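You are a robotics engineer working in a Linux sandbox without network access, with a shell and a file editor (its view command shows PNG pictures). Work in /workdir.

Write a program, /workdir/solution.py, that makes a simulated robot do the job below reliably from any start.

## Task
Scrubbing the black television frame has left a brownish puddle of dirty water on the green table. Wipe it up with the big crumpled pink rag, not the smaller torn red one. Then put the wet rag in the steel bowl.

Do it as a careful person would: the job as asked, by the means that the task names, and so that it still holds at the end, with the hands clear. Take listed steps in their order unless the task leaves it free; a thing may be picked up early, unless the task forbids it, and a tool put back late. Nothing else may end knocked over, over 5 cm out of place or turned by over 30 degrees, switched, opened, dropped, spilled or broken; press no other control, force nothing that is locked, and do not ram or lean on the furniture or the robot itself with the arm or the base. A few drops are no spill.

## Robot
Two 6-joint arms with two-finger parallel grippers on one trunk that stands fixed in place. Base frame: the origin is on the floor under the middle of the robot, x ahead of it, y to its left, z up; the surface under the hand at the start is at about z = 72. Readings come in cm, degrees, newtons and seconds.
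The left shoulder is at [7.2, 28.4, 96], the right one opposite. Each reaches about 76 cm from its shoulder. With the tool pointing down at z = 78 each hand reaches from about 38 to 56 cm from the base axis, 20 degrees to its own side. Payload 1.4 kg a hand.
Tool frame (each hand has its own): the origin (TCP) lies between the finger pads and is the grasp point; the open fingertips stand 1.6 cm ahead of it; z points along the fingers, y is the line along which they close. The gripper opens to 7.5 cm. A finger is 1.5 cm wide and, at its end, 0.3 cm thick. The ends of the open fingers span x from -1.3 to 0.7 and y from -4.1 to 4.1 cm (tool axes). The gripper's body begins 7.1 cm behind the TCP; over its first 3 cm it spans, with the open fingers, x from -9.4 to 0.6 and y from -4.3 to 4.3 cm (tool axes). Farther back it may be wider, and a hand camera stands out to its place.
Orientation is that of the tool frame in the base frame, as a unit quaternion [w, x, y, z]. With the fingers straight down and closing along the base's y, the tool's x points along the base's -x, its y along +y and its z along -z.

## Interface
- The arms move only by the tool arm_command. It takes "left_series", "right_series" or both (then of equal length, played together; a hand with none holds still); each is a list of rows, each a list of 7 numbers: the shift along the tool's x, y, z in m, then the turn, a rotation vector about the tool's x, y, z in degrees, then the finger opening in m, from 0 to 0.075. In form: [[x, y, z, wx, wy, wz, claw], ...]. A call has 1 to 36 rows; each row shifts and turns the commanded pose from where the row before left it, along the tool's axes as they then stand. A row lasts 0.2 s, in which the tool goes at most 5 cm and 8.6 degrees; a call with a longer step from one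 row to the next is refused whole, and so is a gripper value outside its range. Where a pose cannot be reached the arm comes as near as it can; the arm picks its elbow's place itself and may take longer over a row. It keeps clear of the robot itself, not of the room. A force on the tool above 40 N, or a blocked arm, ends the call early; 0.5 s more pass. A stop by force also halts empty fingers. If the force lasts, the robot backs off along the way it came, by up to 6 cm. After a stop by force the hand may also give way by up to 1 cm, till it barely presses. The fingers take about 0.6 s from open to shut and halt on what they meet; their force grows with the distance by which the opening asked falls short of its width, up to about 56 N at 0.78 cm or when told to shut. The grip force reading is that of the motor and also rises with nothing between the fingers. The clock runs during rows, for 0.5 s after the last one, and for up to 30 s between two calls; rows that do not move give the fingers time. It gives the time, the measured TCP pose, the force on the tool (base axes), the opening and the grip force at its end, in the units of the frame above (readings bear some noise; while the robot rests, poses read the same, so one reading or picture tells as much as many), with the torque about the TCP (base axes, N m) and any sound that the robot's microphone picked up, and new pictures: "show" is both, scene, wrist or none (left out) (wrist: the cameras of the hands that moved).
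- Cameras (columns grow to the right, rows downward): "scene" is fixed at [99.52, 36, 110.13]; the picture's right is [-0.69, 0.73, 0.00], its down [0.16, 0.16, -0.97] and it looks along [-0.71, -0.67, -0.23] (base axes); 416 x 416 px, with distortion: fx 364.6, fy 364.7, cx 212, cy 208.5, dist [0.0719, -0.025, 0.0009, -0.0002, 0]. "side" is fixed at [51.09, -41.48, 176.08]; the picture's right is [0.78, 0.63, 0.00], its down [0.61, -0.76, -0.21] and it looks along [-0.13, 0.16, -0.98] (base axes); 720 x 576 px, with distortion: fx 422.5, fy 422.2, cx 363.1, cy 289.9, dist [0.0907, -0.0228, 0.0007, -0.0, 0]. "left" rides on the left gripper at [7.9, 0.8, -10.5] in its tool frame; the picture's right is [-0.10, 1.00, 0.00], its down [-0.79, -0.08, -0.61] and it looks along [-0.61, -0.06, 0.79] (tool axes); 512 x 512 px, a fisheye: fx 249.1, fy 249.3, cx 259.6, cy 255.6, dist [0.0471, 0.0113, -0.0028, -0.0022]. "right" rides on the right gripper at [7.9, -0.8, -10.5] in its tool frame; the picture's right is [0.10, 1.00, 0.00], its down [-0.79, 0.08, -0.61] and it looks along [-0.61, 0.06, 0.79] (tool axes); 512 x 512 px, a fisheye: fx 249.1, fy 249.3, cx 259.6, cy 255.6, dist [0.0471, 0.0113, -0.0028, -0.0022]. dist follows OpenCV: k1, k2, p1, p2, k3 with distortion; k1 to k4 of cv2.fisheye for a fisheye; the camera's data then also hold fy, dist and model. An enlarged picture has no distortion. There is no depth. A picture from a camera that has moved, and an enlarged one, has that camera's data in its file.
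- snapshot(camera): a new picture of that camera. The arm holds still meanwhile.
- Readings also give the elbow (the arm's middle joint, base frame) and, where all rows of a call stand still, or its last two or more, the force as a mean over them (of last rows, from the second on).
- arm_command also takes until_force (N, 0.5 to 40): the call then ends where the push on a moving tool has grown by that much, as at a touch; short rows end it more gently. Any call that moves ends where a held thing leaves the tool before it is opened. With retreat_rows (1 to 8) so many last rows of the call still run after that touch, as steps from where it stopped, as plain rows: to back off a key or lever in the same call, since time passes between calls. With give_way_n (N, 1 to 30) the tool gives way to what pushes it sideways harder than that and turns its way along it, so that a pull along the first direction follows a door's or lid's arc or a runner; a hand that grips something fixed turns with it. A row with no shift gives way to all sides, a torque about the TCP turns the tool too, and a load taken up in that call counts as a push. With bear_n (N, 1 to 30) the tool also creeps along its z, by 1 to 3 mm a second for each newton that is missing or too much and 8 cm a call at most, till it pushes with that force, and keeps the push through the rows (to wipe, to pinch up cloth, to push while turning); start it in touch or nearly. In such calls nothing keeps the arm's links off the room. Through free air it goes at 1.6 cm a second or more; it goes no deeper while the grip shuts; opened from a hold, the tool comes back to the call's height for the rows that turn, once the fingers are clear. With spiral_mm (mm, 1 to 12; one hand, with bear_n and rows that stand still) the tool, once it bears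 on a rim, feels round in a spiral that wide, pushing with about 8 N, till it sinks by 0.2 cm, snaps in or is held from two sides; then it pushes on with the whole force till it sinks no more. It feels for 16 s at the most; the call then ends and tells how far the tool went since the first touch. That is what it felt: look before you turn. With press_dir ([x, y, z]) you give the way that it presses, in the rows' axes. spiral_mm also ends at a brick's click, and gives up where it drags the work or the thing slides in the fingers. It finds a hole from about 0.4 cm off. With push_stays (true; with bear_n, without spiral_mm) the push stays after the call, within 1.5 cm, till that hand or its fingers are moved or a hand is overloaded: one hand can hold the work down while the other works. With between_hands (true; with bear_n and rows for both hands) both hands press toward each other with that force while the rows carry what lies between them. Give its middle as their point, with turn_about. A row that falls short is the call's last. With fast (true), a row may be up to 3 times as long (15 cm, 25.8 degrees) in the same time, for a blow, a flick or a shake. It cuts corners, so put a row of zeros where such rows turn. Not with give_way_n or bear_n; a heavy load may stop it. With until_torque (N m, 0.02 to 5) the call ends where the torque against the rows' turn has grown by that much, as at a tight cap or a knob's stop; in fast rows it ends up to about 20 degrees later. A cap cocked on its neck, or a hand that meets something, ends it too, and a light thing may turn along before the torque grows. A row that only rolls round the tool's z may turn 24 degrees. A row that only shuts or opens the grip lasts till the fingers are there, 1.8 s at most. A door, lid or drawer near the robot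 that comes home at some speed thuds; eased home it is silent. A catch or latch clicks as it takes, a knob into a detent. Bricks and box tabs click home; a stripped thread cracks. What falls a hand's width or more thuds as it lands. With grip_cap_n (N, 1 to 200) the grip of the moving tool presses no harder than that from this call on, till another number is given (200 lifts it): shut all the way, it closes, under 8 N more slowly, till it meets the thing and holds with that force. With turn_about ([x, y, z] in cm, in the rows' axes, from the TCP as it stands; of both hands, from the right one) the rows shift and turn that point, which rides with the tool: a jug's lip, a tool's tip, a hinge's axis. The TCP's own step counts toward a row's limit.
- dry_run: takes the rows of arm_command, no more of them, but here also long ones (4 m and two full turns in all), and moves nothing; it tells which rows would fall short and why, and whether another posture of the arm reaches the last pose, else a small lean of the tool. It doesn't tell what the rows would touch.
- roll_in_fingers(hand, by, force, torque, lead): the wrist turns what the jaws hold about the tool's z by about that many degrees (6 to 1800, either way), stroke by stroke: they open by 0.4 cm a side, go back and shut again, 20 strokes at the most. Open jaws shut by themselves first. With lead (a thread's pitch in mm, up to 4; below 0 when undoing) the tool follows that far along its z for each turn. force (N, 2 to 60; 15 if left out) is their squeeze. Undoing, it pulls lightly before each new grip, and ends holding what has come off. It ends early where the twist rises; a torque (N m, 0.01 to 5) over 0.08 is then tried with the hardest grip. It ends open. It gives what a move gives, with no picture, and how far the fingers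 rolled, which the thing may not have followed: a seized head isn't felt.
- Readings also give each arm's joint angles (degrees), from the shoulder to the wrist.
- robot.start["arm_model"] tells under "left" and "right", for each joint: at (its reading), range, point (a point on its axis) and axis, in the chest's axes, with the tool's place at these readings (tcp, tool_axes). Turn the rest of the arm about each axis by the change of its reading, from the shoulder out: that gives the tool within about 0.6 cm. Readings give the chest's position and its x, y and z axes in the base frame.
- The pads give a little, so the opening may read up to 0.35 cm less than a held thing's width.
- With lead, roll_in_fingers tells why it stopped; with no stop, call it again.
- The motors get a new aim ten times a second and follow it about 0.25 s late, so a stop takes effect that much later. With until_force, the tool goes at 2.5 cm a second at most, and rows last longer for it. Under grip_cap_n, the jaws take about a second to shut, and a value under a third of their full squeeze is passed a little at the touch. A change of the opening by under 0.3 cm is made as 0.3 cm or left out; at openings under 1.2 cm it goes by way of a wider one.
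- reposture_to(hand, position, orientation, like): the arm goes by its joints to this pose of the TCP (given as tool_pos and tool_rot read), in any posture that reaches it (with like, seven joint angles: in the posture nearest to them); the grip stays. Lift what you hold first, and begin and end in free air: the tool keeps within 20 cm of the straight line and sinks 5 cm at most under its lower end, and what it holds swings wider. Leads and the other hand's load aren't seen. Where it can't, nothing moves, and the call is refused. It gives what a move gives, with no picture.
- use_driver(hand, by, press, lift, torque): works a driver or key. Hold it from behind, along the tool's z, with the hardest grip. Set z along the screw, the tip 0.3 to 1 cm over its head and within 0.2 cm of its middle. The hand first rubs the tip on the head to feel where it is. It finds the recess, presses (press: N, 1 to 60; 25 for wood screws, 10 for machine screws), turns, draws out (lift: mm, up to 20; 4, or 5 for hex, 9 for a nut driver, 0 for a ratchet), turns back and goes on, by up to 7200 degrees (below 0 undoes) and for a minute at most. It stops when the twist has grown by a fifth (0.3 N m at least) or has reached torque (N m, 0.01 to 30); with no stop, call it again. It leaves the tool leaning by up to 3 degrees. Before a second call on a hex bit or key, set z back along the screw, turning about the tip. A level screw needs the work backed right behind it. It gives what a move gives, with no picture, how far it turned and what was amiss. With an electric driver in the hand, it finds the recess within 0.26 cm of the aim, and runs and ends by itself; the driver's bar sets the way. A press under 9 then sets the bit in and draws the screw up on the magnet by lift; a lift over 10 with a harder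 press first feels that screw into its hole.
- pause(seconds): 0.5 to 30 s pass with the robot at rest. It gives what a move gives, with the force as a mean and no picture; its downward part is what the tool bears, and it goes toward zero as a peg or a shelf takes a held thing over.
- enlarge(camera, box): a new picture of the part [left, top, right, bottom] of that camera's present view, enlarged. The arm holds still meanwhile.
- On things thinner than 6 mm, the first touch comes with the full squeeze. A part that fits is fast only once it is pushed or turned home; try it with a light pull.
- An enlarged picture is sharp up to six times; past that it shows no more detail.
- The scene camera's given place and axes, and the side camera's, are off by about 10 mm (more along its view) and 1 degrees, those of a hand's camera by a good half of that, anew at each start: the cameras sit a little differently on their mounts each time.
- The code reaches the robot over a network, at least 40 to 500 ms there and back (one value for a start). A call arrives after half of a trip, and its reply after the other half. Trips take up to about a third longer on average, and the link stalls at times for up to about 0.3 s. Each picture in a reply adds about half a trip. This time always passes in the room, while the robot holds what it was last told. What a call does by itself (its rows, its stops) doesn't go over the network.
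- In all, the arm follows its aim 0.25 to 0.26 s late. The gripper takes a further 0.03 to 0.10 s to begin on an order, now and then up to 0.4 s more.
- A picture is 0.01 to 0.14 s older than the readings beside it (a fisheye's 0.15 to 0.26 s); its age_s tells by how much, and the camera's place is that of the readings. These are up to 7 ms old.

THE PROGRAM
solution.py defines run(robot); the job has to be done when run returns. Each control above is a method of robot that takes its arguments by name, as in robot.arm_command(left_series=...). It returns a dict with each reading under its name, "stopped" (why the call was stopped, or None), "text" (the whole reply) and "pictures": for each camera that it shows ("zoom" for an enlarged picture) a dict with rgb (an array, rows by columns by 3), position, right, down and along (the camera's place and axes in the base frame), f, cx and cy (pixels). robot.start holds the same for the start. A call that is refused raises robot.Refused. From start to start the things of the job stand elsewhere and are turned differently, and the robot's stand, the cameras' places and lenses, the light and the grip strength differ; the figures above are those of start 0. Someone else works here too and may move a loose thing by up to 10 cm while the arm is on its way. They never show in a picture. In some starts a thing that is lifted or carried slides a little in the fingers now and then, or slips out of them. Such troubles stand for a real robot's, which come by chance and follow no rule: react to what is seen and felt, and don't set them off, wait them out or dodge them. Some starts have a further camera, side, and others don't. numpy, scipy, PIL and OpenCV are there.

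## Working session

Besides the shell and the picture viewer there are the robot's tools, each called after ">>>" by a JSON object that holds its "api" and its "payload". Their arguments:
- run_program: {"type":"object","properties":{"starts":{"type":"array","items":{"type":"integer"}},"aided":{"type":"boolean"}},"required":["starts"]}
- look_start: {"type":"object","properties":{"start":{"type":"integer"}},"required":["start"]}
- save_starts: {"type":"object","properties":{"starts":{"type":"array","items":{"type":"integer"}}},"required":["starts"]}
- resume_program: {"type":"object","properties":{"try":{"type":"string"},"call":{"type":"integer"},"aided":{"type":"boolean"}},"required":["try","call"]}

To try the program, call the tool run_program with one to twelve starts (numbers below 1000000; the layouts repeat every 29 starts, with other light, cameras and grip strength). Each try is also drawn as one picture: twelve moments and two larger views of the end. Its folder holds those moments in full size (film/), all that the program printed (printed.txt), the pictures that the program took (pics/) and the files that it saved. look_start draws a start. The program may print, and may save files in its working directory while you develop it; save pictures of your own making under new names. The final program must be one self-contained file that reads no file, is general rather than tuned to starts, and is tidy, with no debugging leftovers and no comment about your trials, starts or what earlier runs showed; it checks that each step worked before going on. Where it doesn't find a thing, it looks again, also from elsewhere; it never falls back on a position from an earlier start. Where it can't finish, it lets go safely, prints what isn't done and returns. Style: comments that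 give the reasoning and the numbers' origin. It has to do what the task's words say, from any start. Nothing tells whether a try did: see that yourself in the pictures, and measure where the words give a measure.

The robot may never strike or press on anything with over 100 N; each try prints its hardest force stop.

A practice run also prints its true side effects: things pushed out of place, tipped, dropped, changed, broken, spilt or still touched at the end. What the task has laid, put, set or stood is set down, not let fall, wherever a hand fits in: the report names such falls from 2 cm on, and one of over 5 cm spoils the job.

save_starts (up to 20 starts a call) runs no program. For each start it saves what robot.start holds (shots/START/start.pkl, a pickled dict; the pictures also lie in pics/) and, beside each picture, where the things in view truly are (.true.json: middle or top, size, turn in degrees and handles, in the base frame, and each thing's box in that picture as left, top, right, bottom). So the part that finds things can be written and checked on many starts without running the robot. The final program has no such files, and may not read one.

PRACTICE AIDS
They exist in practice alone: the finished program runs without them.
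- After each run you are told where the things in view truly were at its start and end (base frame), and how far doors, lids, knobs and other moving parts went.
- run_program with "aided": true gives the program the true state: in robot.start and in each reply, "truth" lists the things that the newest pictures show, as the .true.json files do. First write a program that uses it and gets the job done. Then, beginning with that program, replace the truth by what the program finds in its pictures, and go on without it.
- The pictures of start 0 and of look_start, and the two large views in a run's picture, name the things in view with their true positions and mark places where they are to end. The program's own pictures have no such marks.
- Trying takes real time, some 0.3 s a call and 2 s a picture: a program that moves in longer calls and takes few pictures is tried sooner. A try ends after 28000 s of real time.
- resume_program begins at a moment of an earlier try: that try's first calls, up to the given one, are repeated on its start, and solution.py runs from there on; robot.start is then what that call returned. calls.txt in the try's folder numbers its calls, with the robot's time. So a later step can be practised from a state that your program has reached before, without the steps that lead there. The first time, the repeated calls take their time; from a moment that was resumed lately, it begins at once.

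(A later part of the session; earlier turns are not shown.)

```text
TRUTH [('pink rag', [68.6, -49.3, 73.0]), ('wash bowl', [29.1, -17.3, 76.5]), ('purple toothbrush', [67.3, -28.4, 72.8])]

start 42: the program ran to its end; ended at 15 s after 9 calls; force stops 0; side effects: none; picture: runs/007_start42/film.png
truly, at the start (base frame, cm): pink rag middle [72.1, -45.8, 73.0], its own corners [[73.0, -37.0, 72.6], [62.8, -49.4, 72.1], [80.3, -58.6, 72.1], [82.2, -45.2, 72.1]], 77% lying open; wash bowl middle [34.4, -7.0, 76.5], turned 7.0 degrees
truly, at the end (base frame, cm): pink rag middle [72.1, -45.8, 73.0], its own corners [[73.0, -37.0, 72.6], [62.8, -49.4, 72.1], [80.3, -58.6, 72.1], [82.2, -45.2, 72.1]], 77% lying open; wash bowl middle [30.4, -11.3, 76.5], turned 8.0 degrees; purple toothbrush middle [70.8, -24.9, 72.8], turned -21.0 degrees
truly, parts that move: pliers handle turns from 0 (shut) to 32 (open) degrees: 0.1 at the start, 0.1 to 0.1 on the way, 0.1 at the end; television channel up key slides from 0 (shut) to 2 (open) mm: -0 at the start, -0 to -0 on the way, -0 at the end; television channel down key slides from 0 (shut) to 2 (open) mm: -0 at the start, -0 to -0 on the way, -0 at the end; television volume up key slides from 0 (shut) to 2 (open) mm: -0 at the start, -0 to -0 on the way, -0 at the end; television volume down key slides from 0 (shut) to 2 (open) mm: -0 at the start, -0 to -0 on the way, -0 at the end; television menu key slides from 0 (shut) to 2 (open) mm: -0 at the start, -0 to -0 on the way, -0 at the end

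        pink rag [72.1, -45.8, 73.0] 75.4 [[73.0, -37.0, 72.6], [62.8, -49.4, 72.1], [80.3, -58.6, 72.1], [82.2, -45.2, 72.1]] 0.77
        purple toothbrush [70.8, -24.9, 72.8] -21.0
TRUTH [('pink rag', [72.1, -45.8, 73.0]), ('wash bowl', [34.4, -7.0, 76.5]), ('purple toothbrush', [70.8, -24.9, 72.8])]
go         t=5.8 cmd=[ 55.11 -24.04  81.  ] meas=[ 55.09 -24.18  81.49] dR=[ 0.  -0.4 -0.2] F=[-11.8, -1.3, 0.3] w=7.51 g=0.1 stop=
        pink rag [72.1, -45.8, 73.0] 75.4 [[73.0, -37.0, 72.6], [62.8, -49.4, 72.1], [80.3, -58.6, 72.1], [82.2, -45.2, 72.1]] 0.77
        purple toothbrush [70.8, -24.9, 72.8] -21.0
TRUTH [('pink rag', [72.1, -45.8, 73.0]), ('wash bowl', [34.4, -7.0, 76.5]), ('purple toothbrush', [70.8, -24.9, 72.8])]
go         t=7.5 cmd=[ 60.43 -43.01  87.  ] meas=[ 60.01 -42.92  86.13] dR=[0.3 1.5 0.5] F=[-7.1, 3.0, -1.3] w=7.51 g=0.1 stop=
        pink rag [72.1, -45.8, 73.0] 75.4 [[73.0, -37.0, 72.6], [62.8, -49.4, 72.1], [80.3, -58.6, 72.1], [82.2, -45.2, 72.1]] 0.77
        purple toothbrush [70.8, -24.9, 72.8] -21.0
TRUTH [('pink rag', [72.1, -45.8, 73.0]), ('wash bowl', [34.4, -7.0, 76.5]), ('purple toothbrush', [70.8, -24.9, 72.8])]
go         t=8.9 cmd=[ 66.26 -44.41  79.  ] meas=[ 66.47 -44.28  79.71] dR=[ 0.  -0.5 -0.1] F=[-13.8, 4.0, 1.5] w=7.51 g=0.0 stop=
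        pink rag [72.1, -45.8, 73.0] 75.4 [[73.0, -37.0, 72.6], [62.8, -49.4, 72.1], [80.3, -58.6, 72.1], [82.2, -45.2, 72.1]] 0.77
        purple toothbrush [70.8, -24.9, 72.8] -21.0
TRUTH [('pink rag', [72.1, -45.8, 73.0]), ('wash bowl', [34.4, -7.0, 76.5]), ('purple toothbrush', [70.8, -24.9, 72.8])]
go         t=11.2 cmd=[ 57.1 -23.8  92. ] meas=[ 56.96 -23.93  91.3 ] dR=[-0.2  0.7  0. ] F=[-9.3, -1.3, -2.6] w=7.51 g=0.0 stop=
go         t=13.5 cmd=[34.4 -7.  96. ] meas=[34.45 -6.89 95.68] dR=[-0.   0.5  0.3] F=[6.9, 4.9, 2.6] w=7.51 g=0.1 stop=
        pink rag [72.1, -45.8, 73.0] 75.4 [[73.0, -37.0, 72.6], [62.8, -49.4, 72.1], [80.3, -58.6, 72.1], [82.2, -45.2, 72.1]] 0.77
TRUTH [('pink rag', [72.1, -45.8, 73.0]), ('wash bowl', [34.4, -7.0, 76.5])]
go         t=14.7 cmd=[34.4 -7.  86. ] meas=[34.54 -6.88 86.45] dR=[ 0.7 -0.4  0.1] F=[-1.7, -0.6, 1.9] w=7.51 g=0.0 stop=
        pink rag [72.1, -45.8, 73.0] 75.4 [[73.0, -37.0, 72.6], [62.8, -49.4, 72.1], [80.3, -58.6, 72.1], [82.2, -45.2, 72.1]] 0.77
        purple toothbrush [70.8, -24.9, 72.8] -21.0
TRUTH [('pink rag', [72.1, -45.8, 73.0]), ('wash bowl', [32.4, -9.2, 76.5]), ('purple toothbrush', [70.8, -24.9, 72.8])]

start 43: the program ran to its end; ended at 16 s after 9 calls; force stops 0; side effects: none; picture: runs/007_start43/film.png
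truly, at the start (base frame, cm): pink rag middle [74.0, 43.9, 73.0], its own corners [[65.3, 44.7, 72.6], [77.7, 34.5, 72.1], [86.9, 52.1, 72.1], [73.5, 54.0, 72.1]], 77% lying open; wash bowl middle [34.9, 7.4, 76.5], turned 118.0 degrees; television front frame middle [36.6, 57.8, 88.4], turned -26.0 degrees; purple toothbrush middle [53.2, 42.6, 72.8], turned 69.0 degrees; television volume up key middle [39.6, 63.5, 74.4], slid to -0.0 (shut 0.0, open 0.2); television channel down key middle [41.3, 62.6, 74.4], slid to -0.0 (shut 0.0, open 0.2); television volume down key middle [37.9, 64.3, 74.4], slid to -0.0 (shut 0.0, open 0.2); television channel up key middle [43.0, 61.8, 74.4], slid to -0.0 (shut 0.0, open 0.2); television menu key middle [36.2, 65.2, 74.4], slid to -0.0 (shut 0.0, open 0.2); television power key middle [34.5, 66.0, 74.4], slid to -0.0 (shut 0.0, open 0.2)
truly, at the end (base frame, cm): pink rag middle [74.0, 43.9, 73.0], its own corners [[65.3, 44.7, 72.6], [77.7, 34.5, 72.1], [86.9, 52.1, 72.1], [73.5, 54.0, 72.1]], 77% lying open; wash bowl middle [39.4, 4.8, 76.5], turned 118.0 degrees; purple toothbrush middle [53.2, 42.6, 72.8], turned 69.0 degrees
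truly, parts that move: television volume up key slides from 0 (shut) to 2 (open) mm: -0 at the start, -0 to -0 on the way, -0 at the end; television channel down key slides from 0 (shut) to 2 (open) mm: -0 at the start, -0 to -0 on the way, -0 at the end; television volume down key slides from 0 (shut) to 2 (open) mm: -0 at the start, -0 to -0 on the way, -0 at the end; television channel up key slides from 0 (shut) to 2 (open) mm: -0 at the start, -0 to -0 on the way, -0 at the end; television menu key slides from 0 (shut) to 2 (open) mm: -0 at the start, -0 to -0 on the way, -0 at the end; television power key slides from 0 (shut) to 2 (open) mm: -0 at the start, -0 to -0 on the way, -0 at the end; pliers handle turns from 0 (shut) to 32 (open) degrees: 0.1 at the start, 0.1 to 0.1 on the way, 0.1 at the end
] meas=[43.6  29.37 97.04] dR=[ 0.1 -0.   0.1] F=[-7.3, 0.1, -3.1] w=7.5 g=0.1 stop=
        pink rag [74.0, 43.9, 73.0] 75.4 [[65.3, 44.7, 72.6], [77.7, 34.5, 72.1], [86.9, 52.1, 72.1], [73.5, 54.0, 72.1]] 0.77
        purple toothbrush [53.2, 42.6, 72.8] 69.0
TRUTH [('pink rag', [74.0, 43.9, 73.0]), ('wash bowl', [34.9, 7.4, 76.5]), ('purple toothbrush', [53.2, 42.6, 72.8])]
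go         t=6.0 cmd=[50.   28.95 81.  ] meas=[49.83 29.05 81.37] dR=[ 0.  -0.1 -0. ] F=[0.1, 0.6, -0.3] w=7.5 g=0.1 stop=
        pink rag [74.0, 43.9, 73.0] 75.4 [[65.3, 44.7, 72.6], [77.7, 34.5, 72.1], [86.9, 52.1, 72.1], [73.5, 54.0, 72.1]] 0.77
        purple toothbrush [53.2, 42.6, 72.8] 69.0
TRUTH [('pink rag', [74.0, 43.9, 73.0]), ('wash bowl', [34.9, 7.4, 76.5]), ('purple toothbrush', [53.2, 42.6, 72.8])]
go         t=7.7 cmd=[63.1  34.36 87.  ] meas=[62.74 34.23 87.44] dR=[ 0.2 -0.3 -0.5] F=[-13.5, -1.7, -1.6] w=7.5 g=0.0 stop=
        pink rag [74.0, 43.9, 73.0] 75.4 [[65.3, 44.7, 72.6], [77.7, 34.5, 72.1], [86.9, 52.1, 72.1], [73.5, 54.0, 72.1]] 0.77
        purple toothbrush [53.2, 42.6, 72.8] 69.0
TRUTH [('pink rag', [74.0, 43.9, 73.0]), ('wash bowl', [34.9, 7.4, 76.5]), ('purple toothbrush', [53.2, 42.6, 72.8])]
go         t=9.6 cmd=[69.05 38.13 79.  ] meas=[68.65 37.87 78.16] dR=[-0.1  0.7 -0.3] F=[7.4, 0.8, -3.9] w=7.5 g=0.1 stop=
        pink rag [74.0, 43.9, 73.0] 75.4 [[65.3, 44.7, 72.6], [77.7, 34.5, 72.1], [86.9, 52.1, 72.1], [73.5, 54.0, 72.1]] 0.77
        purple toothbrush [53.2, 42.6, 72.8] 69.0
TRUTH [('pink rag', [74.0, 43.9, 73.0]), ('wash bowl', [34.9, 7.4, 76.5]), ('purple toothbrush', [53.2, 42.6, 72.8])]
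go         t=11.8 cmd=[52.  28.9 92. ] meas=[51.99 29.2  91.7 ] dR=[-0.   0.4  0.1] F=[-3.7, -0.4, -1.5] w=7.5 g=0.0 stop=
go         t=13.9 cmd=[34.9  7.4 96. ] meas=[34.62  7.16 95.6 ] dR=[ 0.3  0.7 -0.2] F=[5.9, -3.9, 0.4] w=7.5 g=0.0 stop=
        pink rag [74.0, 43.9, 73.0] 75.4 [[65.3, 44.7, 72.6], [77.7, 34.5, 72.1], [86.9, 52.1, 72.1], [73.5, 54.0, 72.1]] 0.77
TRUTH [('pink rag', [74.0, 43.9, 73.0]), ('wash bowl', [34.9, 7.4, 76.5])]
go         t=15.4 cmd=[34.9  7.4 86. ] meas=[34.7   7.15 86.56] dR=[-0.6 -0.3 -0.2] F=[-0.3, -0.9, 2.7] w=7.5 g=0.1 stop=
        pink rag [74.0, 43.9, 73.0] 75.4 [[65.3, 44.7, 72.6], [77.7, 34.5, 72.1], [86.9, 52.1, 72.1], [73.5, 54.0, 72.1]] 0.77
        purple toothbrush [53.2, 42.6, 72.8] 69.0
TRUTH [('pink rag', [74.0, 43.9, 73.0]), ('wash bowl', [35.5, 7.1, 76.5]), ('purple toothbrush', [53.2, 42.6, 72.8])]

start 51: the program ran to its end; ended at 14 s after 9 calls; force stops 0; side effects: none; picture: runs/007_start51/film.png
truly, at the start (base frame, cm): pink rag middle [67.0, 50.9, 73.0], its own corners [[58.3, 51.8, 72.6], [70.6, 41.6, 72.1], [79.8, 59.1, 72.1], [66.4, 61.0, 72.1]], 77% lying open; wash bowl middle [28.4, 11.3, 76.5], turned -70.0 degrees; television front frame middle [29.5, 64.8, 88.4], turned -26.0 degrees; purple toothbrush middle [46.1, 49.6, 72.8], turned 69.0 degrees; television channel up key middle [36.0, 68.8, 74.4], slid to -0.0 (shut 0.0, open 0.2); television channel down key middle [34.3, 69.7, 74.4], slid to -0.0 (shut 0.0, open 0.2); television volume up key middle [32.6, 70.5, 74.4], slid to -0.0 (shut 0.0, open 0.2)
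truly, at the end (base frame, cm): pink rag middle [67.0, 50.9, 73.0], its own corners [[58.3, 51.8, 72.6], [70.6, 41.6, 72.1], [79.8, 59.1, 72.1], [66.4, 61.0, 72.1]], 77% lying open; wash bowl middle [32.8, 9.3, 76.5], turned -70.0 degrees; purple toothbrush middle [46.1, 49.6, 72.8], turned 69.0 degrees
truly, parts that move: television channel up key slides from 0 (shut) to 2 (open) mm: -0 at the start, -0 to -0 on the way, -0 at the end; television channel down key slides from 0 (shut) to 2 (open) mm: -0 at the start, -0 to -0 on the way, -0 at the end; television volume up key slides from 0 (shut) to 2 (open) mm: -0 at the start, -0 to -0 on the way, -0 at the end; pliers handle turns from 0 (shut) to 32 (open) degrees: 0.1 at the start, 0.1 to 0.1 on the way, 0.1 at the end; television volume down key slides from 0 (shut) to 2 (open) mm: -0 at the start, -0 to -0 on the way, -0 at the end; television menu key slides from 0 (shut) to 2 (open) mm: -0 at the start, -0 to -0 on the way, -0 at the end
6.86 34.79 97.2 ] dR=[-0.1  0.  -0. ] F=[-2.4, 1.7, 1.4] w=7.51 g=0.0 stop=
        pink rag [67.0, 50.9, 73.0] 75.4 [[58.3, 51.8, 72.6], [70.6, 41.6, 72.1], [79.8, 59.1, 72.1], [66.4, 61.0, 72.1]] 0.77
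        purple toothbrush [46.1, 49.6, 72.8] 69.0
TRUTH [('pink rag', [67.0, 50.9, 73.0]), ('wash bowl', [28.4, 11.3, 76.5]), ('purple toothbrush', [46.1, 49.6, 72.8])]
go         t=5.4 cmd=[43.02 35.6  81.  ] meas=[42.81 35.71 81.2 ] dR=[ 0.  -0.1  0.2] F=[-4.1, -0.6, 1.7] w=7.51 g=0.1 stop=
        pink rag [67.0, 50.9, 73.0] 75.4 [[58.3, 51.8, 72.6], [70.6, 41.6, 72.1], [79.8, 59.1, 72.1], [66.4, 61.0, 72.1]] 0.77
        purple toothbrush [46.1, 49.6, 72.8] 69.0
TRUTH [('pink rag', [67.0, 50.9, 73.0]), ('wash bowl', [28.4, 11.3, 76.5]), ('purple toothbrush', [46.1, 49.6, 72.8])]
go         t=6.8 cmd=[56.38 39.92 87.  ] meas=[56.22 39.62 87.26] dR=[-0.2  0.  -0.2] F=[-0.5, -0.2, 1.3] w=7.51 g=0.1 stop=
        pink rag [67.0, 50.9, 73.0] 75.4 [[58.3, 51.8, 72.6], [70.6, 41.6, 72.1], [79.8, 59.1, 72.1], [66.4, 61.0, 72.1]] 0.77
        purple toothbrush [46.1, 49.6, 72.8] 69.0
TRUTH [('pink rag', [67.0, 50.9, 73.0]), ('wash bowl', [28.4, 11.3, 76.5]), ('purple toothbrush', [46.1, 49.6, 72.8])]
go         t=8.3 cmd=[62.19 44.41 79.  ] meas=[62.3  44.17 79.59] dR=[-0.1 -0.3 -0.3] F=[-9.9, -3.3, 1.3] w=7.51 g=0.1 stop=
        pink rag [67.0, 50.9, 73.0] 75.4 [[58.3, 51.8, 72.6], [70.6, 41.6, 72.1], [79.8, 59.1, 72.1], [66.4, 61.0, 72.1]] 0.77
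        purple toothbrush [46.1, 49.6, 72.8] 69.0
TRUTH [('pink rag', [67.0, 50.9, 73.0]), ('wash bowl', [28.4, 11.3, 76.5]), ('purple toothbrush', [46.1, 49.6, 72.8])]
go         t=10.2 cmd=[45.  35.9 92. ] meas=[45.16 36.07 91.85] dR=[ 0.2 -0.1 -0.1] F=[-1.4, 0.4, -0.1] w=7.51 g=0.2 stop=
go         t=12.6 cmd=[28.4 11.3 96. ] meas=[28.42 11.53 95.63] dR=[ 0.1  0.2 -0.1] F=[0.2, 0.6, -3.1] w=7.51 g=0.1 stop=
        pink rag [67.0, 50.9, 73.0] 75.4 [[58.3, 51.8, 72.6], [70.6, 41.6, 72.1], [79.8, 59.1, 72.1], [66.4, 61.0, 72.1]] 0.77
TRUTH [('pink rag', [67.0, 50.9, 73.0]), ('wash bowl', [28.4, 11.3, 76.5])]
go         t=13.8 cmd=[28.4 11.3 86. ] meas=[28.57 11.28 86.46] dR=[-0.7 -0.7 -0.3] F=[1.1, 0.8, 3.3] w=7.51 g=0.0 stop=
        pink rag [67.0, 50.9, 73.0] 75.4 [[58.3, 51.8, 72.6], [70.6, 41.6, 72.1], [79.8, 59.1, 72.1], [66.4, 61.0, 72.1]] 0.77
        purple toothbrush [46.1, 49.6, 72.8] 69.0
TRUTH [('pink rag', [67.0, 50.9, 73.0]), ('wash bowl', [28.4, 11.3, 76.5]), ('purple toothbrush', [46.1, 49.6, 72.8])]

start 55: the program ran to its end; ended at 13 s after 9 calls; force stops 0; side effects: wash bowl was pushed out of place; picture: runs/007_start55/film.png
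truly, at the start (base frame, cm): pink rag middle [61.5, -49.3, 73.0], its own corners [[62.4, -40.6, 72.6], [52.2, -52.9, 72.1], [69.7, -62.2, 72.1], [71.6, -48.7, 72.1]], 77% lying open; wash bowl middle [31.3, -21.2, 76.5], turned -21.0 degrees
truly, at the end (base frame, cm): pink rag middle [61.5, -49.3, 73.0], its own corners [[62.4, -40.6, 72.6], [52.2, -52.9, 72.1], [69.7, -62.2, 72.1], [71.6, -48.7, 72.1]], 77% lying open; wash bowl middle [35.5, -30.7, 76.5], turned 16.0 degrees; purple toothbrush middle [60.2, -28.4, 72.8], turned -21.0 degrees; steel scriber middle [61.0, -40.3, 72.3], turned -24.0 degrees; small red screwdriver middle [74.8, -36.8, 72.6], turned -13.0 degrees; pliers handle middle [67.2, -44.2, 72.6], turned to 0.1 degrees (shut 0.0, open 32.0); red pliers middle [68.8, -42.6, 72.6], turned -32.0 degrees
truly, parts that move: pliers handle turns from 0 (shut) to 32 (open) degrees: 0.1 at the start, 0.1 to 0.1 on the way, 0.1 at the end; television channel up key slides from 0 (shut) to 2 (open) mm: -0 at the start, -0 to -0 on the way, -0 at the end; television channel down key slides from 0 (shut) to 2 (open) mm: -0 at the start, -0 to -0 on the way, -0 at the end; television volume up key slides from 0 (shut) to 2 (open) mm: -0 at the start, -0 to -0 on the way, -0 at the end; television volume down key slides from 0 (shut) to 2 (open) mm: -0 at the start, -0 to -0 on the way, -0 at the end; television menu key slides from 0 (shut) to 2 (open) mm: -0 at the start, -0 to -0 on the way, -0 at the end; television power key slides from 0 (shut) to 2 (open) mm: -0 at the start, -0 to -0 on the way, -0 at the end
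48.7, 72.1]] 0.77
        purple toothbrush [60.2, -28.4, 72.8] -21.0
TRUTH [('pink rag', [61.5, -49.3, 73.0]), ('wash bowl', [31.3, -21.2, 76.5]), ('purple toothbrush', [60.2, -28.4, 72.8])]
go         t=5.1 cmd=[ 44.5  -27.43  81.  ] meas=[ 44.57 -27.54  81.44] dR=[-0.1 -0.8 -0.4] F=[-5.3, -0.9, 0.6] w=7.49 g=0.1 stop=
        pink rag [61.5, -49.3, 73.0] 75.4 [[62.4, -40.6, 72.6], [52.2, -52.9, 72.1], [69.7, -62.2, 72.1], [71.6, -48.7, 72.1]] 0.77
        purple toothbrush [60.2, -28.4, 72.8] -21.0
TRUTH [('pink rag', [61.5, -49.3, 73.0]), ('wash bowl', [33.9, -25.2, 76.5]), ('purple toothbrush', [60.2, -28.4, 72.8])]
go         t=6.9 cmd=[ 50.17 -45.36  87.  ] meas=[ 49.92 -45.14  86.48] dR=[0.  1.1 0.5] F=[-1.2, -0.7, -2.4] w=7.49 g=0.2 stop=
        pink rag [61.5, -49.3, 73.0] 75.4 [[62.4, -40.6, 72.6], [52.2, -52.9, 72.1], [69.7, -62.2, 72.1], [71.6, -48.7, 72.1]] 0.77
        purple toothbrush [60.2, -28.4, 72.8] -21.0
TRUTH [('pink rag', [61.5, -49.3, 73.0]), ('wash bowl', [35.5, -30.7, 76.5]), ('purple toothbrush', [60.2, -28.4, 72.8])]
go         t=8.3 cmd=[ 55.83 -47.33  79.  ] meas=[ 55.65 -47.18  79.27] dR=[-0.1  0.6  0.2] F=[0.2, 0.6, -0.4] w=7.49 g=0.1 stop=
        pink rag [61.5, -49.3, 73.0] 75.4 [[62.4, -40.6, 72.6], [52.2, -52.9, 72.1], [69.7, -62.2, 72.1], [71.6, -48.7, 72.1]] 0.77
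        purple toothbrush [60.2, -28.4, 72.8] -21.0
TRUTH [('pink rag', [61.5, -49.3, 73.0]), ('wash bowl', [35.5, -30.7, 76.5]), ('purple toothbrush', [60.2, -28.4, 72.8])]
go         t=10.3 cmd=[ 46.5 -27.3  92. ] meas=[ 46.57 -27.45  91.23] dR=[-0.1  0.8  0. ] F=[-2.6, -0.4, -3.8] w=7.49 g=0.0 stop=
go         t=12.0 cmd=[ 31.3 -21.2  96. ] meas=[ 31.57 -21.17  96.01] dR=[ 0.2 -0.2  0. ] F=[-2.2, -1.0, -1.1] w=7.49 g=0.1 stop=
        pink rag [61.5, -49.3, 73.0] 75.4 [[62.4, -40.6, 72.6], [52.2, -52.9, 72.1], [69.7, -62.2, 72.1], [71.6, -48.7, 72.1]] 0.77
        purple toothbrush [60.2, -28.4, 72.8] -21.0
TRUTH [('pink rag', [61.5, -49.3, 73.0]), ('wash bowl', [35.5, -30.7, 76.5]), ('purple toothbrush', [60.2, -28.4, 72.8])]
go         t=13.2 cmd=[ 31.3 -21.2  86. ] meas=[ 31.31 -21.19  86.42] dR=[ 0.4 -0.7  0.1] F=[0.3, -1.2, 2.4] w=7.49 g=0.0 stop=
        pink rag [61.5, -49.3, 73.0] 75.4 [[62.4, -40.6, 72.6], [52.2, -52.9, 72.1], [69.7, -62.2, 72.1], [71.6, -48.7, 72.1]] 0.77
        purple toothbrush [60.2, -28.4, 72.8] -21.0
TRUTH [('pink rag', [61.5, -49.3, 73.0]), ('wash bowl', [35.5, -30.7, 76.5]), ('purple toothbrush', [60.2, -28.4, 72.8])]

start 49: the program ran to its end; ended at 20 s after 9 calls; force stops 0; side effects: none; picture: runs/007_start49/film.png
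truly, at the start (base frame, cm): pink rag middle [72.1, -45.8, 73.0], its own corners [[73.0, -37.0, 72.6], [62.8, -49.4, 72.1], [80.3, -58.6, 72.1], [82.2, -45.2, 72.1]], 77% lying open; wash bowl middle [30.6, -13.4, 76.5], turned 108.0 degrees
truly, at the end (base frame, cm): pink rag middle [72.1, -45.8, 73.0], its own corners [[73.0, -37.0, 72.6], [62.8, -49.4, 72.1], [80.3, -58.6, 72.1], [82.2, -45.2, 72.1]], 77% lying open; wash bowl middle [36.2, -5.8, 76.5], turned 108.0 degrees; purple toothbrush middle [70.8, -24.9, 72.8], turned -21.0 degrees
truly, parts that move: pliers handle turns from 0 (shut) to 32 (open) degrees: 0.1 at the start, 0.1 to 0.1 on the way, 0.1 at the end; television channel up key slides from 0 (shut) to 2 (open) mm: -0 at the start, -0 to -0 on the way, -0 at the end; television channel down key slides from 0 (shut) to 2 (open) mm: -0 at the start, -0 to -0 on the way, -0 at the end; television volume up key slides from 0 (shut) to 2 (open) mm: -0 at the start, -0 to -0 on the way, -0 at the end; television menu key slides from 0 (shut) to 2 (open) mm: -0 at the start, -0 to -0 on the way, -0 at the end; television volume down key slides from 0 (shut) to 2 (open) mm: -0 at the start, -0 to -0 on the way, -0 at the end
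nk rag [72.1, -45.8, 73.0] 75.4 [[73.0, -37.0, 72.6], [62.8, -49.4, 72.1], [80.3, -58.6, 72.1], [82.2, -45.2, 72.1]] 0.77
        purple toothbrush [70.8, -24.9, 72.8] -21.0
TRUTH [('pink rag', [72.1, -45.8, 73.0]), ('wash bowl', [30.6, -13.4, 76.5]), ('purple toothbrush', [70.8, -24.9, 72.8])]
go         t=7.3 cmd=[ 55.11 -24.04  81.  ] meas=[ 54.78 -24.15  81.26] dR=[-0.2  0.1 -0. ] F=[-6.6, -0.7, 1.3] w=7.5 g=0.0 stop=
        pink rag [72.1, -45.8, 73.0] 75.4 [[73.0, -37.0, 72.6], [62.8, -49.4, 72.1], [80.3, -58.6, 72.1], [82.2, -45.2, 72.1]] 0.77
        purple toothbrush [70.8, -24.9, 72.8] -21.0
TRUTH [('pink rag', [72.1, -45.8, 73.0]), ('wash bowl', [30.6, -13.4, 76.5]), ('purple toothbrush', [70.8, -24.9, 72.8])]
go         t=9.8 cmd=[ 60.43 -43.01  87.  ] meas=[ 60.15 -42.91  86.31] dR=[-0.3  0.9  0.2] F=[-3.1, 1.6, -1.3] w=7.5 g=0.0 stop=
        pink rag [72.1, -45.8, 73.0] 75.4 [[73.0, -37.0, 72.6], [62.8, -49.4, 72.1], [80.3, -58.6, 72.1], [82.2, -45.2, 72.1]] 0.77
        purple toothbrush [70.8, -24.9, 72.8] -21.0
TRUTH [('pink rag', [72.1, -45.8, 73.0]), ('wash bowl', [30.6, -13.4, 76.5]), ('purple toothbrush', [70.8, -24.9, 72.8])]
go         t=11.8 cmd=[ 66.26 -44.41  79.  ] meas=[ 65.94 -44.4   79.53] dR=[-0.3  0.1  0.2] F=[-14.0, 3.1, 1.2] w=7.5 g=0.0 stop=
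        pink rag [72.1, -45.8, 73.0] 75.4 [[73.0, -37.0, 72.6], [62.8, -49.4, 72.1], [80.3, -58.6, 72.1], [82.2, -45.2, 72.1]] 0.77
        purple toothbrush [70.8, -24.9, 72.8] -21.0
TRUTH [('pink rag', [72.1, -45.8, 73.0]), ('wash bowl', [30.6, -13.4, 76.5]), ('purple toothbrush', [70.8, -24.9, 72.8])]
go         t=14.8 cmd=[ 57.1 -23.8  92. ] meas=[ 56.92 -24.11  90.97] dR=[-0.   1.   0.1] F=[0.2, -0.6, -1.1] w=7.5 g=0.1 stop=
go         t=17.4 cmd=[ 30.6 -13.4  96. ] meas=[ 30.82 -13.34  96.03] dR=[0.4 0.1 0.3] F=[3.3, 1.4, 1.4] w=7.5 g=0.0 stop=
        pink rag [72.1, -45.8, 73.0] 75.4 [[73.0, -37.0, 72.6], [62.8, -49.4, 72.1], [80.3, -58.6, 72.1], [82.2, -45.2, 72.1]] 0.77
TRUTH [('pink rag', [72.1, -45.8, 73.0]), ('wash bowl', [30.6, -13.4, 76.5])]
go         t=19.2 cmd=[ 30.6 -13.4  86. ] meas=[ 30.57 -13.36  86.2 ] dR=[ 0.4 -0.3  0.3] F=[-4.1, -3.6, 0.4] w=7.5 g=0.0 stop=
        pink rag [72.1, -45.8, 73.0] 75.4 [[73.0, -37.0, 72.6], [62.8, -49.4, 72.1], [80.3, -58.6, 72.1], [82.2, -45.2, 72.1]] 0.77
        purple toothbrush [70.8, -24.9, 72.8] -21.0
TRUTH [('pink rag', [72.1, -45.8, 73.0]), ('wash bowl', [30.6, -13.4, 76.5]), ('purple toothbrush', [70.8, -24.9, 72.8])]

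start 72: the program ran to its end; ended at 14 s after 9 calls; force stops 0; side effects: none; picture: runs/007_start72/film.png
truly, at the start (base frame, cm): pink rag middle [74.0, 43.9, 73.0], its own corners [[65.3, 44.7, 72.6], [77.7, 34.5, 72.1], [86.9, 52.1, 72.1], [73.5, 54.0, 72.1]], 77% lying open; wash bowl middle [34.9, 7.4, 76.5], turned 118.0 degrees; television front frame middle [36.6, 57.8, 88.4], turned -26.0 degrees; purple toothbrush middle [53.2, 42.6, 72.8], turned 69.0 degrees; television channel down key middle [41.3, 62.6, 74.4], slid to -0.0 (shut 0.0, open 0.2); television channel up key middle [43.0, 61.8, 74.4], slid to -0.0 (shut 0.0, open 0.2); television volume up key middle [39.6, 63.5, 74.4], slid to -0.0 (shut 0.0, open 0.2); television volume down key middle [37.9, 64.3, 74.4], slid to -0.0 (shut 0.0, open 0.2); television menu key middle [36.2, 65.2, 74.4], slid to -0.0 (shut 0.0, open 0.2); television power key middle [34.5, 66.0, 74.4], slid to -0.0 (shut 0.0, open 0.2); small red screwdriver middle [61.5, 57.2, 72.6], turned 77.0 degrees; steel scriber middle [65.1, 43.4, 72.3], turned 66.0 degrees
truly, at the end (base frame, cm): pink rag middle [74.0, 43.9, 73.0], its own corners [[65.3, 44.7, 72.6], [77.7, 34.5, 72.1], [86.9, 52.1, 72.1], [73.5, 54.0, 72.1]], 77% lying open; wash bowl middle [34.9, 7.4, 76.5], turned 118.0 degrees; purple toothbrush middle [53.2, 42.6, 72.8], turned 69.0 degrees
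truly, parts that move: television channel down key slides from 0 (shut) to 2 (open) mm: -0 at the start, -0 to -0 on the way, -0 at the end; television channel up key slides from 0 (shut) to 2 (open) mm: -0 at the start, -0 to -0 on the way, -0 at the end; television volume up key slides from 0 (shut) to 2 (open) mm: -0 at the start, -0 to -0 on the way, -0 at the end; television volume down key slides from 0 (shut) to 2 (open) mm: -0 at the start, -0 to -0 on the way, -0 at the end; television menu key slides from 0 (shut) to 2 (open) mm: -0 at the start, -0 to -0 on the way, -0 at the end; television power key slides from 0 (shut) to 2 (open) mm: -0 at the start, -0 to -0 on the way, -0 at the end; pliers handle turns from 0 (shut) to 32 (open) degrees: 0.1 at the start, 0.1 to 0.1 on the way, 0.1 at the end
as=[43.46 29.07 97.01] dR=[0.2 0.3 0.1] F=[-6.2, 1.1, -3.2] w=7.49 g=0.1 stop=
        pink rag [74.0, 43.9, 73.0] 75.4 [[65.3, 44.7, 72.6], [77.7, 34.5, 72.1], [86.9, 52.1, 72.1], [73.5, 54.0, 72.1]] 0.77
        purple toothbrush [53.2, 42.6, 72.8] 69.0
TRUTH [('pink rag', [74.0, 43.9, 73.0]), ('wash bowl', [34.9, 7.4, 76.5]), ('purple toothbrush', [53.2, 42.6, 72.8])]
go         t=5.4 cmd=[50.   28.95 81.  ] meas=[49.77 29.08 81.56] dR=[ 0.1 -0.3  0. ] F=[-7.5, 0.3, 0.8] w=7.49 g=0.0 stop=
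        pink rag [74.0, 43.9, 73.0] 75.4 [[65.3, 44.7, 72.6], [77.7, 34.5, 72.1], [86.9, 52.1, 72.1], [73.5, 54.0, 72.1]] 0.77
        purple toothbrush [53.2, 42.6, 72.8] 69.0
TRUTH [('pink rag', [74.0, 43.9, 73.0]), ('wash bowl', [34.9, 7.4, 76.5]), ('purple toothbrush', [53.2, 42.6, 72.8])]
go         t=6.8 cmd=[63.1  34.36 87.  ] meas=[62.93 34.28 87.51] dR=[ 0.2 -0.5 -0.4] F=[-11.5, -0.7, -1.6] w=7.49 g=0.2 stop=
        pink rag [74.0, 43.9, 73.0] 75.4 [[65.3, 44.7, 72.6], [77.7, 34.5, 72.1], [86.9, 52.1, 72.1], [73.5, 54.0, 72.1]] 0.77
        purple toothbrush [53.2, 42.6, 72.8] 69.0
TRUTH [('pink rag', [74.0, 43.9, 73.0]), ('wash bowl', [34.9, 7.4, 76.5]), ('purple toothbrush', [53.2, 42.6, 72.8])]
go         t=8.2 cmd=[69.05 38.13 79.  ] meas=[68.86 38.1  79.54] dR=[ 0.2 -0.9 -0.2] F=[-13.1, -1.5, 0.9] w=7.49 g=0.1 stop=
        pink rag [74.0, 43.9, 73.0] 75.4 [[65.3, 44.7, 72.6], [77.7, 34.5, 72.1], [86.9, 52.1, 72.1], [73.5, 54.0, 72.1]] 0.77
        purple toothbrush [53.2, 42.6, 72.8] 69.0
TRUTH [('pink rag', [74.0, 43.9, 73.0]), ('wash bowl', [34.9, 7.4, 76.5]), ('purple toothbrush', [53.2, 42.6, 72.8])]
go         t=10.1 cmd=[52.  28.9 92. ] meas=[51.93 29.08 91.65] dR=[ 0.1  0.3 -0.1] F=[6.2, -0.2, 0.4] w=7.49 g=0.1 stop=
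go         t=12.2 cmd=[34.9  7.4 96. ] meas=[35.13  7.6  95.68] dR=[ 0.3  0.2 -0.1] F=[3.2, -2.0, -0.8] w=7.49 g=0.0 stop=
        pink rag [74.0, 43.9, 73.0] 75.4 [[65.3, 44.7, 72.6], [77.7, 34.5, 72.1], [86.9, 52.1, 72.1], [73.5, 54.0, 72.1]] 0.77
TRUTH [('pink rag', [74.0, 43.9, 73.0]), ('wash bowl', [34.9, 7.4, 76.5])]
go         t=13.4 cmd=[34.9  7.4 86. ] meas=[35.17  7.35 86.64] dR=[-0.5 -0.7 -0.2] F=[1.4, -0.2, 1.7] w=7.49 g=0.0 stop=
        pink rag [74.0, 43.9, 73.0] 75.4 [[65.3, 44.7, 72.6], [77.7, 34.5, 72.1], [86.9, 52.1, 72.1], [73.5, 54.0, 72.1]] 0.77
        purple toothbrush [53.2, 42.6, 72.8] 69.0
TRUTH [('pink rag', [74.0, 43.9, 73.0]), ('wash bowl', [34.9, 7.4, 76.5]), ('purple toothbrush', [53.2, 42.6, 72.8])]

start 80: the program ran to its end; ended at 17 s after 9 calls; force stops 0; side effects: none; picture: runs/007_start80/film.png
truly, at the start (base frame, cm): pink rag middle [67.0, 50.9, 73.0], its own corners [[58.3, 51.8, 72.6], [70.6, 41.6, 72.1], [79.8, 59.1, 72.1], [66.4, 61.0, 72.1]], 77% lying open; wash bowl middle [28.4, 11.3, 76.5], turned -70.0 degrees; purple toothbrush middle [46.1, 49.6, 72.8], turned 69.0 degrees; television front frame middle [29.5, 64.8, 88.4], turned -26.0 degrees
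truly, at the end (base frame, cm): pink rag middle [67.0, 50.9, 73.0], its own corners [[58.3, 51.8, 72.6], [70.6, 41.6, 72.1], [79.8, 59.1, 72.1], [66.4, 61.0, 72.1]], 77% lying open; wash bowl middle [28.4, 11.3, 76.5], turned -70.0 degrees; purple toothbrush middle [46.1, 49.6, 72.8], turned 69.0 degrees
truly, parts that move: television channel up key slides from 0 (shut) to 2 (open) mm: -0 at the start, -0 to -0 on the way, -0 at the end; pliers handle turns from 0 (shut) to 32 (open) degrees: 0.1 at the start, 0.1 to 0.1 on the way, 0.1 at the end; television channel down key slides from 0 (shut) to 2 (open) mm: -0 at the start, -0 to -0 on the way, -0 at the end; television volume up key slides from 0 (shut) to 2 (open) mm: -0 at the start, -0 to -0 on the way, -0 at the end; television volume down key slides from 0 (shut) to 2 (open) mm: -0 at the start, -0 to -0 on the way, -0 at the end; television menu key slides from 0 (shut) to 2 (open) mm: -0 at the start, -0 to -0 on the way, -0 at the end; front box flap turns from -90 (shut) to 112 (open) degrees: 112.2 at the start, 112.2 to 112.2 on the way, 112.2 at the end
as=[37.18 34.61 97.34] dR=[ 0.2 -0.6 -0.2] F=[-3.3, -2.0, 0.2] w=7.5 g=0.1 stop=
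        pink rag [67.0, 50.9, 73.0] 75.4 [[58.3, 51.8, 72.6], [70.6, 41.6, 72.1], [79.8, 59.1, 72.1], [66.4, 61.0, 72.1]] 0.77
        purple toothbrush [46.1, 49.6, 72.8] 69.0
TRUTH [('pink rag', [67.0, 50.9, 73.0]), ('wash bowl', [28.4, 11.3, 76.5]), ('purple toothbrush', [46.1, 49.6, 72.8])]
go         t=6.0 cmd=[43.02 35.6  81.  ] meas=[43.12 35.41 81.15] dR=[ 0.  -0.1 -0.1] F=[-5.5, -0.5, 1.6] w=7.5 g=0.0 stop=
        pink rag [67.0, 50.9, 73.0] 75.4 [[58.3, 51.8, 72.6], [70.6, 41.6, 72.1], [79.8, 59.1, 72.1], [66.4, 61.0, 72.1]] 0.77
        purple toothbrush [46.1, 49.6, 72.8] 69.0
TRUTH [('pink rag', [67.0, 50.9, 73.0]), ('wash bowl', [28.4, 11.3, 76.5]), ('purple toothbrush', [46.1, 49.6, 72.8])]
go         t=7.8 cmd=[56.38 39.92 87.  ] meas=[56.18 39.52 87.43] dR=[-0.  -0.2 -0.2] F=[-9.0, -1.8, -0.4] w=7.5 g=0.0 stop=
        pink rag [67.0, 50.9, 73.0] 75.4 [[58.3, 51.8, 72.6], [70.6, 41.6, 72.1], [79.8, 59.1, 72.1], [66.4, 61.0, 72.1]] 0.77
        purple toothbrush [46.1, 49.6, 72.8] 69.0
TRUTH [('pink rag', [67.0, 50.9, 73.0]), ('wash bowl', [28.4, 11.3, 76.5]), ('purple toothbrush', [46.1, 49.6, 72.8])]
go         t=9.6 cmd=[62.19 44.41 79.  ] meas=[62.09 43.99 79.46] dR=[ 0.  -0.3 -0.2] F=[-10.9, -3.9, 1.2] w=7.5 g=0.1 stop=
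        pink rag [67.0, 50.9, 73.0] 75.4 [[58.3, 51.8, 72.6], [70.6, 41.6, 72.1], [79.8, 59.1, 72.1], [66.4, 61.0, 72.1]] 0.77
        purple toothbrush [46.1, 49.6, 72.8] 69.0
TRUTH [('pink rag', [67.0, 50.9, 73.0]), ('wash bowl', [28.4, 11.3, 76.5]), ('purple toothbrush', [46.1, 49.6, 72.8])]
go         t=12.0 cmd=[45.  35.9 92. ] meas=[45.27 36.1  91.74] dR=[0.1 0.1 0. ] F=[-2.4, 1.0, -0.9] w=7.5 g=0.0 stop=
go         t=14.6 cmd=[28.4 11.3 96. ] meas=[28.36 11.25 95.89] dR=[-0.  -0.  -0.3] F=[-1.4, 1.4, -3.0] w=7.5 g=0.1 stop=
        pink rag [67.0, 50.9, 73.0] 75.4 [[58.3, 51.8, 72.6], [70.6, 41.6, 72.1], [79.8, 59.1, 72.1], [66.4, 61.0, 72.1]] 0.77
TRUTH [('pink rag', [67.0, 50.9, 73.0]), ('wash bowl', [28.4, 11.3, 76.5])]
go         t=16.1 cmd=[28.4 11.3 86. ] meas=[28.46 11.29 86.38] dR=[-0.4 -0.4  0. ] F=[-4.7, 3.2, 0.1] w=7.5 g=0.2 stop=
        pink rag [67.0, 50.9, 73.0] 75.4 [[58.3, 51.8, 72.6], [70.6, 41.6, 72.1], [79.8, 59.1, 72.1], [66.4, 61.0, 72.1]] 0.77
        purple toothbrush [46.1, 49.6, 72.8] 69.0
TRUTH [('pink rag', [67.0, 50.9, 73.0]), ('wash bowl', [28.4, 11.3, 76.5]), ('purple toothbrush', [46.1, 49.6, 72.8])]

start 81: the program ran to its end; ended at 16 s after 9 calls; force stops 0; side effects: none; picture: runs/007_start81/film.png
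truly, at the start (base frame, cm): pink rag middle [72.1, -45.8, 73.0], its own corners [[73.0, -37.0, 72.6], [62.8, -49.4, 72.1], [80.3, -58.6, 72.1], [82.2, -45.2, 72.1]], 77% lying open; wash bowl middle [39.6, 0.6, 76.5], turned -92.0 degrees
truly, at the end (base frame, cm): pink rag middle [72.1, -45.8, 73.0], its own corners [[73.0, -37.0, 72.6], [62.8, -49.4, 72.1], [80.3, -58.6, 72.1], [82.2, -45.2, 72.1]], 77% lying open; wash bowl middle [39.8, -4.6, 76.5], turned -92.0 degrees; purple toothbrush middle [70.8, -24.9, 72.8], turned -21.0 degrees
truly, parts that move: pliers handle turns from 0 (shut) to 32 (open) degrees: 0.1 at the start, 0.1 to 0.1 on the way, 0.1 at the end; television channel up key slides from 0 (shut) to 2 (open) mm: -0 at the start, -0 to -0 on the way, -0 at the end; television channel down key slides from 0 (shut) to 2 (open) mm: -0 at the start, -0 to -0 on the way, -0 at the end; television volume up key slides from 0 (shut) to 2 (open) mm: -0 at the start, -0 to -0 on the way, -0 at the end; television volume down key slides from 0 (shut) to 2 (open) mm: -0 at the start, -0 to -0 on the way, -0 at the end; television menu key slides from 0 (shut) to 2 (open) mm: -0 at the start, -0 to -0 on the way, -0 at the end
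top=
        pink rag [72.1, -45.8, 73.0] 75.4 [[73.0, -37.0, 72.6], [62.8, -49.4, 72.1], [80.3, -58.6, 72.1], [82.2, -45.2, 72.1]] 0.77
        purple toothbrush [70.8, -24.9, 72.8] -21.0
TRUTH [('pink rag', [72.1, -45.8, 73.0]), ('wash bowl', [39.6, 0.6, 76.5]), ('purple toothbrush', [70.8, -24.9, 72.8])]
go         t=5.9 cmd=[ 55.11 -24.04  81.  ] meas=[ 54.98 -24.03  81.35] dR=[ 0.1 -0.3 -0.2] F=[-12.4, -1.2, 0.9] w=7.51 g=0.0 stop=
        pink rag [72.1, -45.8, 73.0] 75.4 [[73.0, -37.0, 72.6], [62.8, -49.4, 72.1], [80.3, -58.6, 72.1], [82.2, -45.2, 72.1]] 0.77
        purple toothbrush [70.8, -24.9, 72.8] -21.0
TRUTH [('pink rag', [72.1, -45.8, 73.0]), ('wash bowl', [39.6, 0.6, 76.5]), ('purple toothbrush', [70.8, -24.9, 72.8])]
go         t=7.8 cmd=[ 60.43 -43.01  87.  ] meas=[ 59.88 -42.73  85.91] dR=[0.3 1.6 0.3] F=[4.2, -1.0, -1.3] w=7.51 g=0.1 stop=
        pink rag [72.1, -45.8, 73.0] 75.4 [[73.0, -37.0, 72.6], [62.8, -49.4, 72.1], [80.3, -58.6, 72.1], [82.2, -45.2, 72.1]] 0.77
        purple toothbrush [70.8, -24.9, 72.8] -21.0
TRUTH [('pink rag', [72.1, -45.8, 73.0]), ('wash bowl', [39.6, 0.6, 76.5]), ('purple toothbrush', [70.8, -24.9, 72.8])]
go         t=9.4 cmd=[ 66.26 -44.41  79.  ] meas=[ 66.51 -44.24  79.57] dR=[-0.4 -0.6  0.2] F=[10.4, -3.4, -1.2] w=7.51 g=0.0 stop=
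        pink rag [72.1, -45.8, 73.0] 75.4 [[73.0, -37.0, 72.6], [62.8, -49.4, 72.1], [80.3, -58.6, 72.1], [82.2, -45.2, 72.1]] 0.77
        purple toothbrush [70.8, -24.9, 72.8] -21.0
TRUTH [('pink rag', [72.1, -45.8, 73.0]), ('wash bowl', [39.6, 0.6, 76.5]), ('purple toothbrush', [70.8, -24.9, 72.8])]
go         t=11.7 cmd=[ 57.1 -23.8  92. ] meas=[ 57.09 -23.96  91.29] dR=[-0.2  0.6  0. ] F=[3.3, 0.4, -0.8] w=7.51 g=0.1 stop=
go         t=13.9 cmd=[39.6  0.6 96. ] meas=[39.47  0.47 96.51] dR=[ 0.6 -0.7  0.1] F=[-7.6, -6.9, -2.9] w=7.51 g=0.1 stop=
        pink rag [72.1, -45.8, 73.0] 75.4 [[73.0, -37.0, 72.6], [62.8, -49.4, 72.1], [80.3, -58.6, 72.1], [82.2, -45.2, 72.1]] 0.77
TRUTH [('pink rag', [72.1, -45.8, 73.0]), ('wash bowl', [39.6, 0.6, 76.5])]
go         t=15.2 cmd=[39.6  0.6 86. ] meas=[39.54  0.69 86.63] dR=[ 0.5 -0.4  0.1] F=[-3.0, -3.2, 0.0] w=7.51 g=0.1 stop=
        pink rag [72.1, -45.8, 73.0] 75.4 [[73.0, -37.0, 72.6], [62.8, -49.4, 72.1], [80.3, -58.6, 72.1], [82.2, -45.2, 72.1]] 0.77
        purple toothbrush [70.8, -24.9, 72.8] -21.0
TRUTH [('pink rag', [72.1, -45.8, 73.0]), ('wash bowl', [39.6, 0.0, 76.5]), ('purple toothbrush', [70.8, -24.9, 72.8])]

start 99: the program ran to its end; ended at 18 s after 9 calls; force stops 0; side effects: none; picture: runs/007_start99/film.png
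truly, at the start (base frame, cm): pink rag middle [58.0, -59.9, 73.0], its own corners [[58.8, -51.2, 72.6], [48.7, -63.5, 72.1], [66.2, -72.8, 72.1], [68.1, -59.3, 72.1]], 77% lying open; wash bowl middle [30.0, -12.0, 76.5], turned -78.0 degrees; purple toothbrush middle [56.7, -39.0, 72.8], turned -21.0 degrees; steel scriber middle [57.5, -50.9, 72.3], turned -24.0 degrees; small red screwdriver middle [71.3, -47.4, 72.6], turned -13.0 degrees
truly, at the end (base frame, cm): pink rag middle [58.0, -59.9, 73.0], its own corners [[58.8, -51.2, 72.6], [48.7, -63.5, 72.1], [66.2, -72.8, 72.1], [68.1, -59.3, 72.1]], 77% lying open; wash bowl middle [34.2, -20.5, 76.5], turned -78.0 degrees; purple toothbrush middle [56.7, -39.0, 72.8], turned -21.0 degrees
truly, parts that move: pliers handle turns from 0 (shut) to 32 (open) degrees: 0.1 at the start, 0.1 to 0.1 on the way, 0.1 at the end; television channel up key slides from 0 (shut) to 2 (open) mm: -0 at the start, -0 to -0 on the way, -0 at the end; television channel down key slides from 0 (shut) to 2 (open) mm: -0 at the start, -0 to -0 on the way, -0 at the end; television volume up key slides from 0 (shut) to 2 (open) mm: -0 at the start, -0 to -0 on the way, -0 at the end; television volume down key slides from 0 (shut) to 2 (open) mm: -0 at the start, -0 to -0 on the way, -0 at the end; television menu key slides from 0 (shut) to 2 (open) mm: -0 at the start, -0 to -0 on the way, -0 at the end; television power key slides from 0 (shut) to 2 (open) mm: -0 at the start, -0 to -0 on the way, -0 at the end
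[68.1, -59.3, 72.1]] 0.77
        purple toothbrush [56.7, -39.0, 72.8] -21.0
TRUTH [('pink rag', [58.0, -59.9, 73.0]), ('wash bowl', [30.0, -12.0, 76.5]), ('purple toothbrush', [56.7, -39.0, 72.8])]
go         t=6.1 cmd=[ 41.04 -37.48  81.  ] meas=[ 41.06 -37.36  81.25] dR=[-0.1 -0.5  0.1] F=[-6.4, 1.8, 0.7] w=7.51 g=0.0 stop=
        pink rag [58.0, -59.9, 73.0] 75.4 [[58.8, -51.2, 72.6], [48.7, -63.5, 72.1], [66.2, -72.8, 72.1], [68.1, -59.3, 72.1]] 0.77
        purple toothbrush [56.7, -39.0, 72.8] -21.0
TRUTH [('pink rag', [58.0, -59.9, 73.0]), ('wash bowl', [30.0, -12.0, 76.5]), ('purple toothbrush', [56.7, -39.0, 72.8])]
go         t=8.2 cmd=[ 47.6  -53.92  87.  ] meas=[ 47.48 -53.53  87.24] dR=[-0.2 -0.   0.3] F=[2.8, 0.1, 1.0] w=7.51 g=0.0 stop=
        pink rag [58.0, -59.9, 73.0] 75.4 [[58.8, -51.2, 72.6], [48.7, -63.5, 72.1], [66.2, -72.8, 72.1], [68.1, -59.3, 72.1]] 0.77
        purple toothbrush [56.7, -39.0, 72.8] -21.0
TRUTH [('pink rag', [58.0, -59.9, 73.0]), ('wash bowl', [30.0, -12.0, 76.5]), ('purple toothbrush', [56.7, -39.0, 72.8])]
go         t=10.0 cmd=[ 52.8  -56.91  79.  ] meas=[ 52.7  -56.8   79.35] dR=[-0.1  0.2  0.2] F=[-8.8, 5.2, 1.7] w=7.51 g=0.0 stop=
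        pink rag [58.0, -59.9, 73.0] 75.4 [[58.8, -51.2, 72.6], [48.7, -63.5, 72.1], [66.2, -72.8, 72.1], [68.1, -59.3, 72.1]] 0.77
        purple toothbrush [56.7, -39.0, 72.8] -21.0
TRUTH [('pink rag', [58.0, -59.9, 73.0]), ('wash bowl', [30.0, -12.0, 76.5]), ('purple toothbrush', [56.7, -39.0, 72.8])]
go         t=12.5 cmd=[ 43.  -37.9  92. ] meas=[ 42.99 -37.8   91.65] dR=[0.1 0.8 0.1] F=[-0.2, -0.9, -2.4] w=7.51 g=0.0 stop=
go         t=15.2 cmd=[ 30. -12.  96.] meas=[ 30.13 -12.15  96.34] dR=[ 0.6 -0.6  0.2] F=[-2.8, -2.4, -1.7] w=7.51 g=0.0 stop=
        pink rag [58.0, -59.9, 73.0] 75.4 [[58.8, -51.2, 72.6], [48.7, -63.5, 72.1], [66.2, -72.8, 72.1], [68.1, -59.3, 72.1]] 0.77
        purple toothbrush [56.7, -39.0, 72.8] -21.0
TRUTH [('pink rag', [58.0, -59.9, 73.0]), ('wash bowl', [30.0, -12.0, 76.5]), ('purple toothbrush', [56.7, -39.0, 72.8])]
go         t=16.8 cmd=[ 30. -12.  86.] meas=[ 30.12 -11.97  86.63] dR=[ 0.8 -0.7  0.3] F=[-0.6, -1.2, 4.1] w=7.51 g=0.1 stop=
        pink rag [58.0, -59.9, 73.0] 75.4 [[58.8, -51.2, 72.6], [48.7, -63.5, 72.1], [66.2, -72.8, 72.1], [68.1, -59.3, 72.1]] 0.77
        purple toothbrush [56.7, -39.0, 72.8] -21.0
TRUTH [('pink rag', [58.0, -59.9, 73.0]), ('wash bowl', [32.3, -16.7, 76.5]), ('purple toothbrush', [56.7, -39.0, 72.8])]
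```

```bash
cd /workdir; for d in runs/0*; do echo $d $(stat -c %y $d/solution.py | cut -c12-19) $(stat -c %y $d/printed.txt | cut -c12-19) $(stat -c %y $d | cut -c12-19) $(grep CAMS $d/printed.txt); done
```

```text
runs/003_start1 02:21:59 02:23:24 02:23:29
runs/004_start1 02:24:22 02:33:46 02:35:04
runs/005_start1 02:37:51 02:46:12 02:46:41
runs/006_start1 02:49:28 02:57:13 02:59:10
runs/007_start29 03:22:29 03:22:51 03:22:58 CAMS ['scene', 'right', 'left', 'side']
runs/007_start31 03:22:29 03:22:49 03:22:55 CAMS ['scene', 'right', 'left', 'side']
runs/007_start36 03:22:45 03:23:02 03:23:08 CAMS ['scene', 'right', 'left', 'side']
runs/007_start42 03:22:44 03:23:01 03:23:06 CAMS ['scene', 'right', 'left', 'side']
runs/007_start43 03:22:14 03:22:34 03:22:41 CAMS ['scene', 'right', 'left', 'side']
runs/007_start49 03:22:29 03:22:51 03:22:58 CAMS ['scene', 'right', 'left', 'side']
runs/007_start51 03:22:29 03:22:48 03:22:54 CAMS ['scene', 'right', 'left', 'side']
runs/007_start55 03:22:14 03:22:32 03:22:46 CAMS ['scene', 'right', 'left', 'side']
runs/007_start72 03:22:14 03:22:32 03:22:38 CAMS ['scene', 'right', 'left', 'side']
runs/007_start80 03:22:43 03:23:00 03:23:06 CAMS ['scene', 'right', 'left', 'side']
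runs/007_start81 03:22:13 03:22:33 03:22:40 CAMS ['scene', 'right', 'left', 'side']
runs/007_start99 03:22:44 03:23:02 03:23:09 CAMS ['scene', 'right', 'left', 'side']
```

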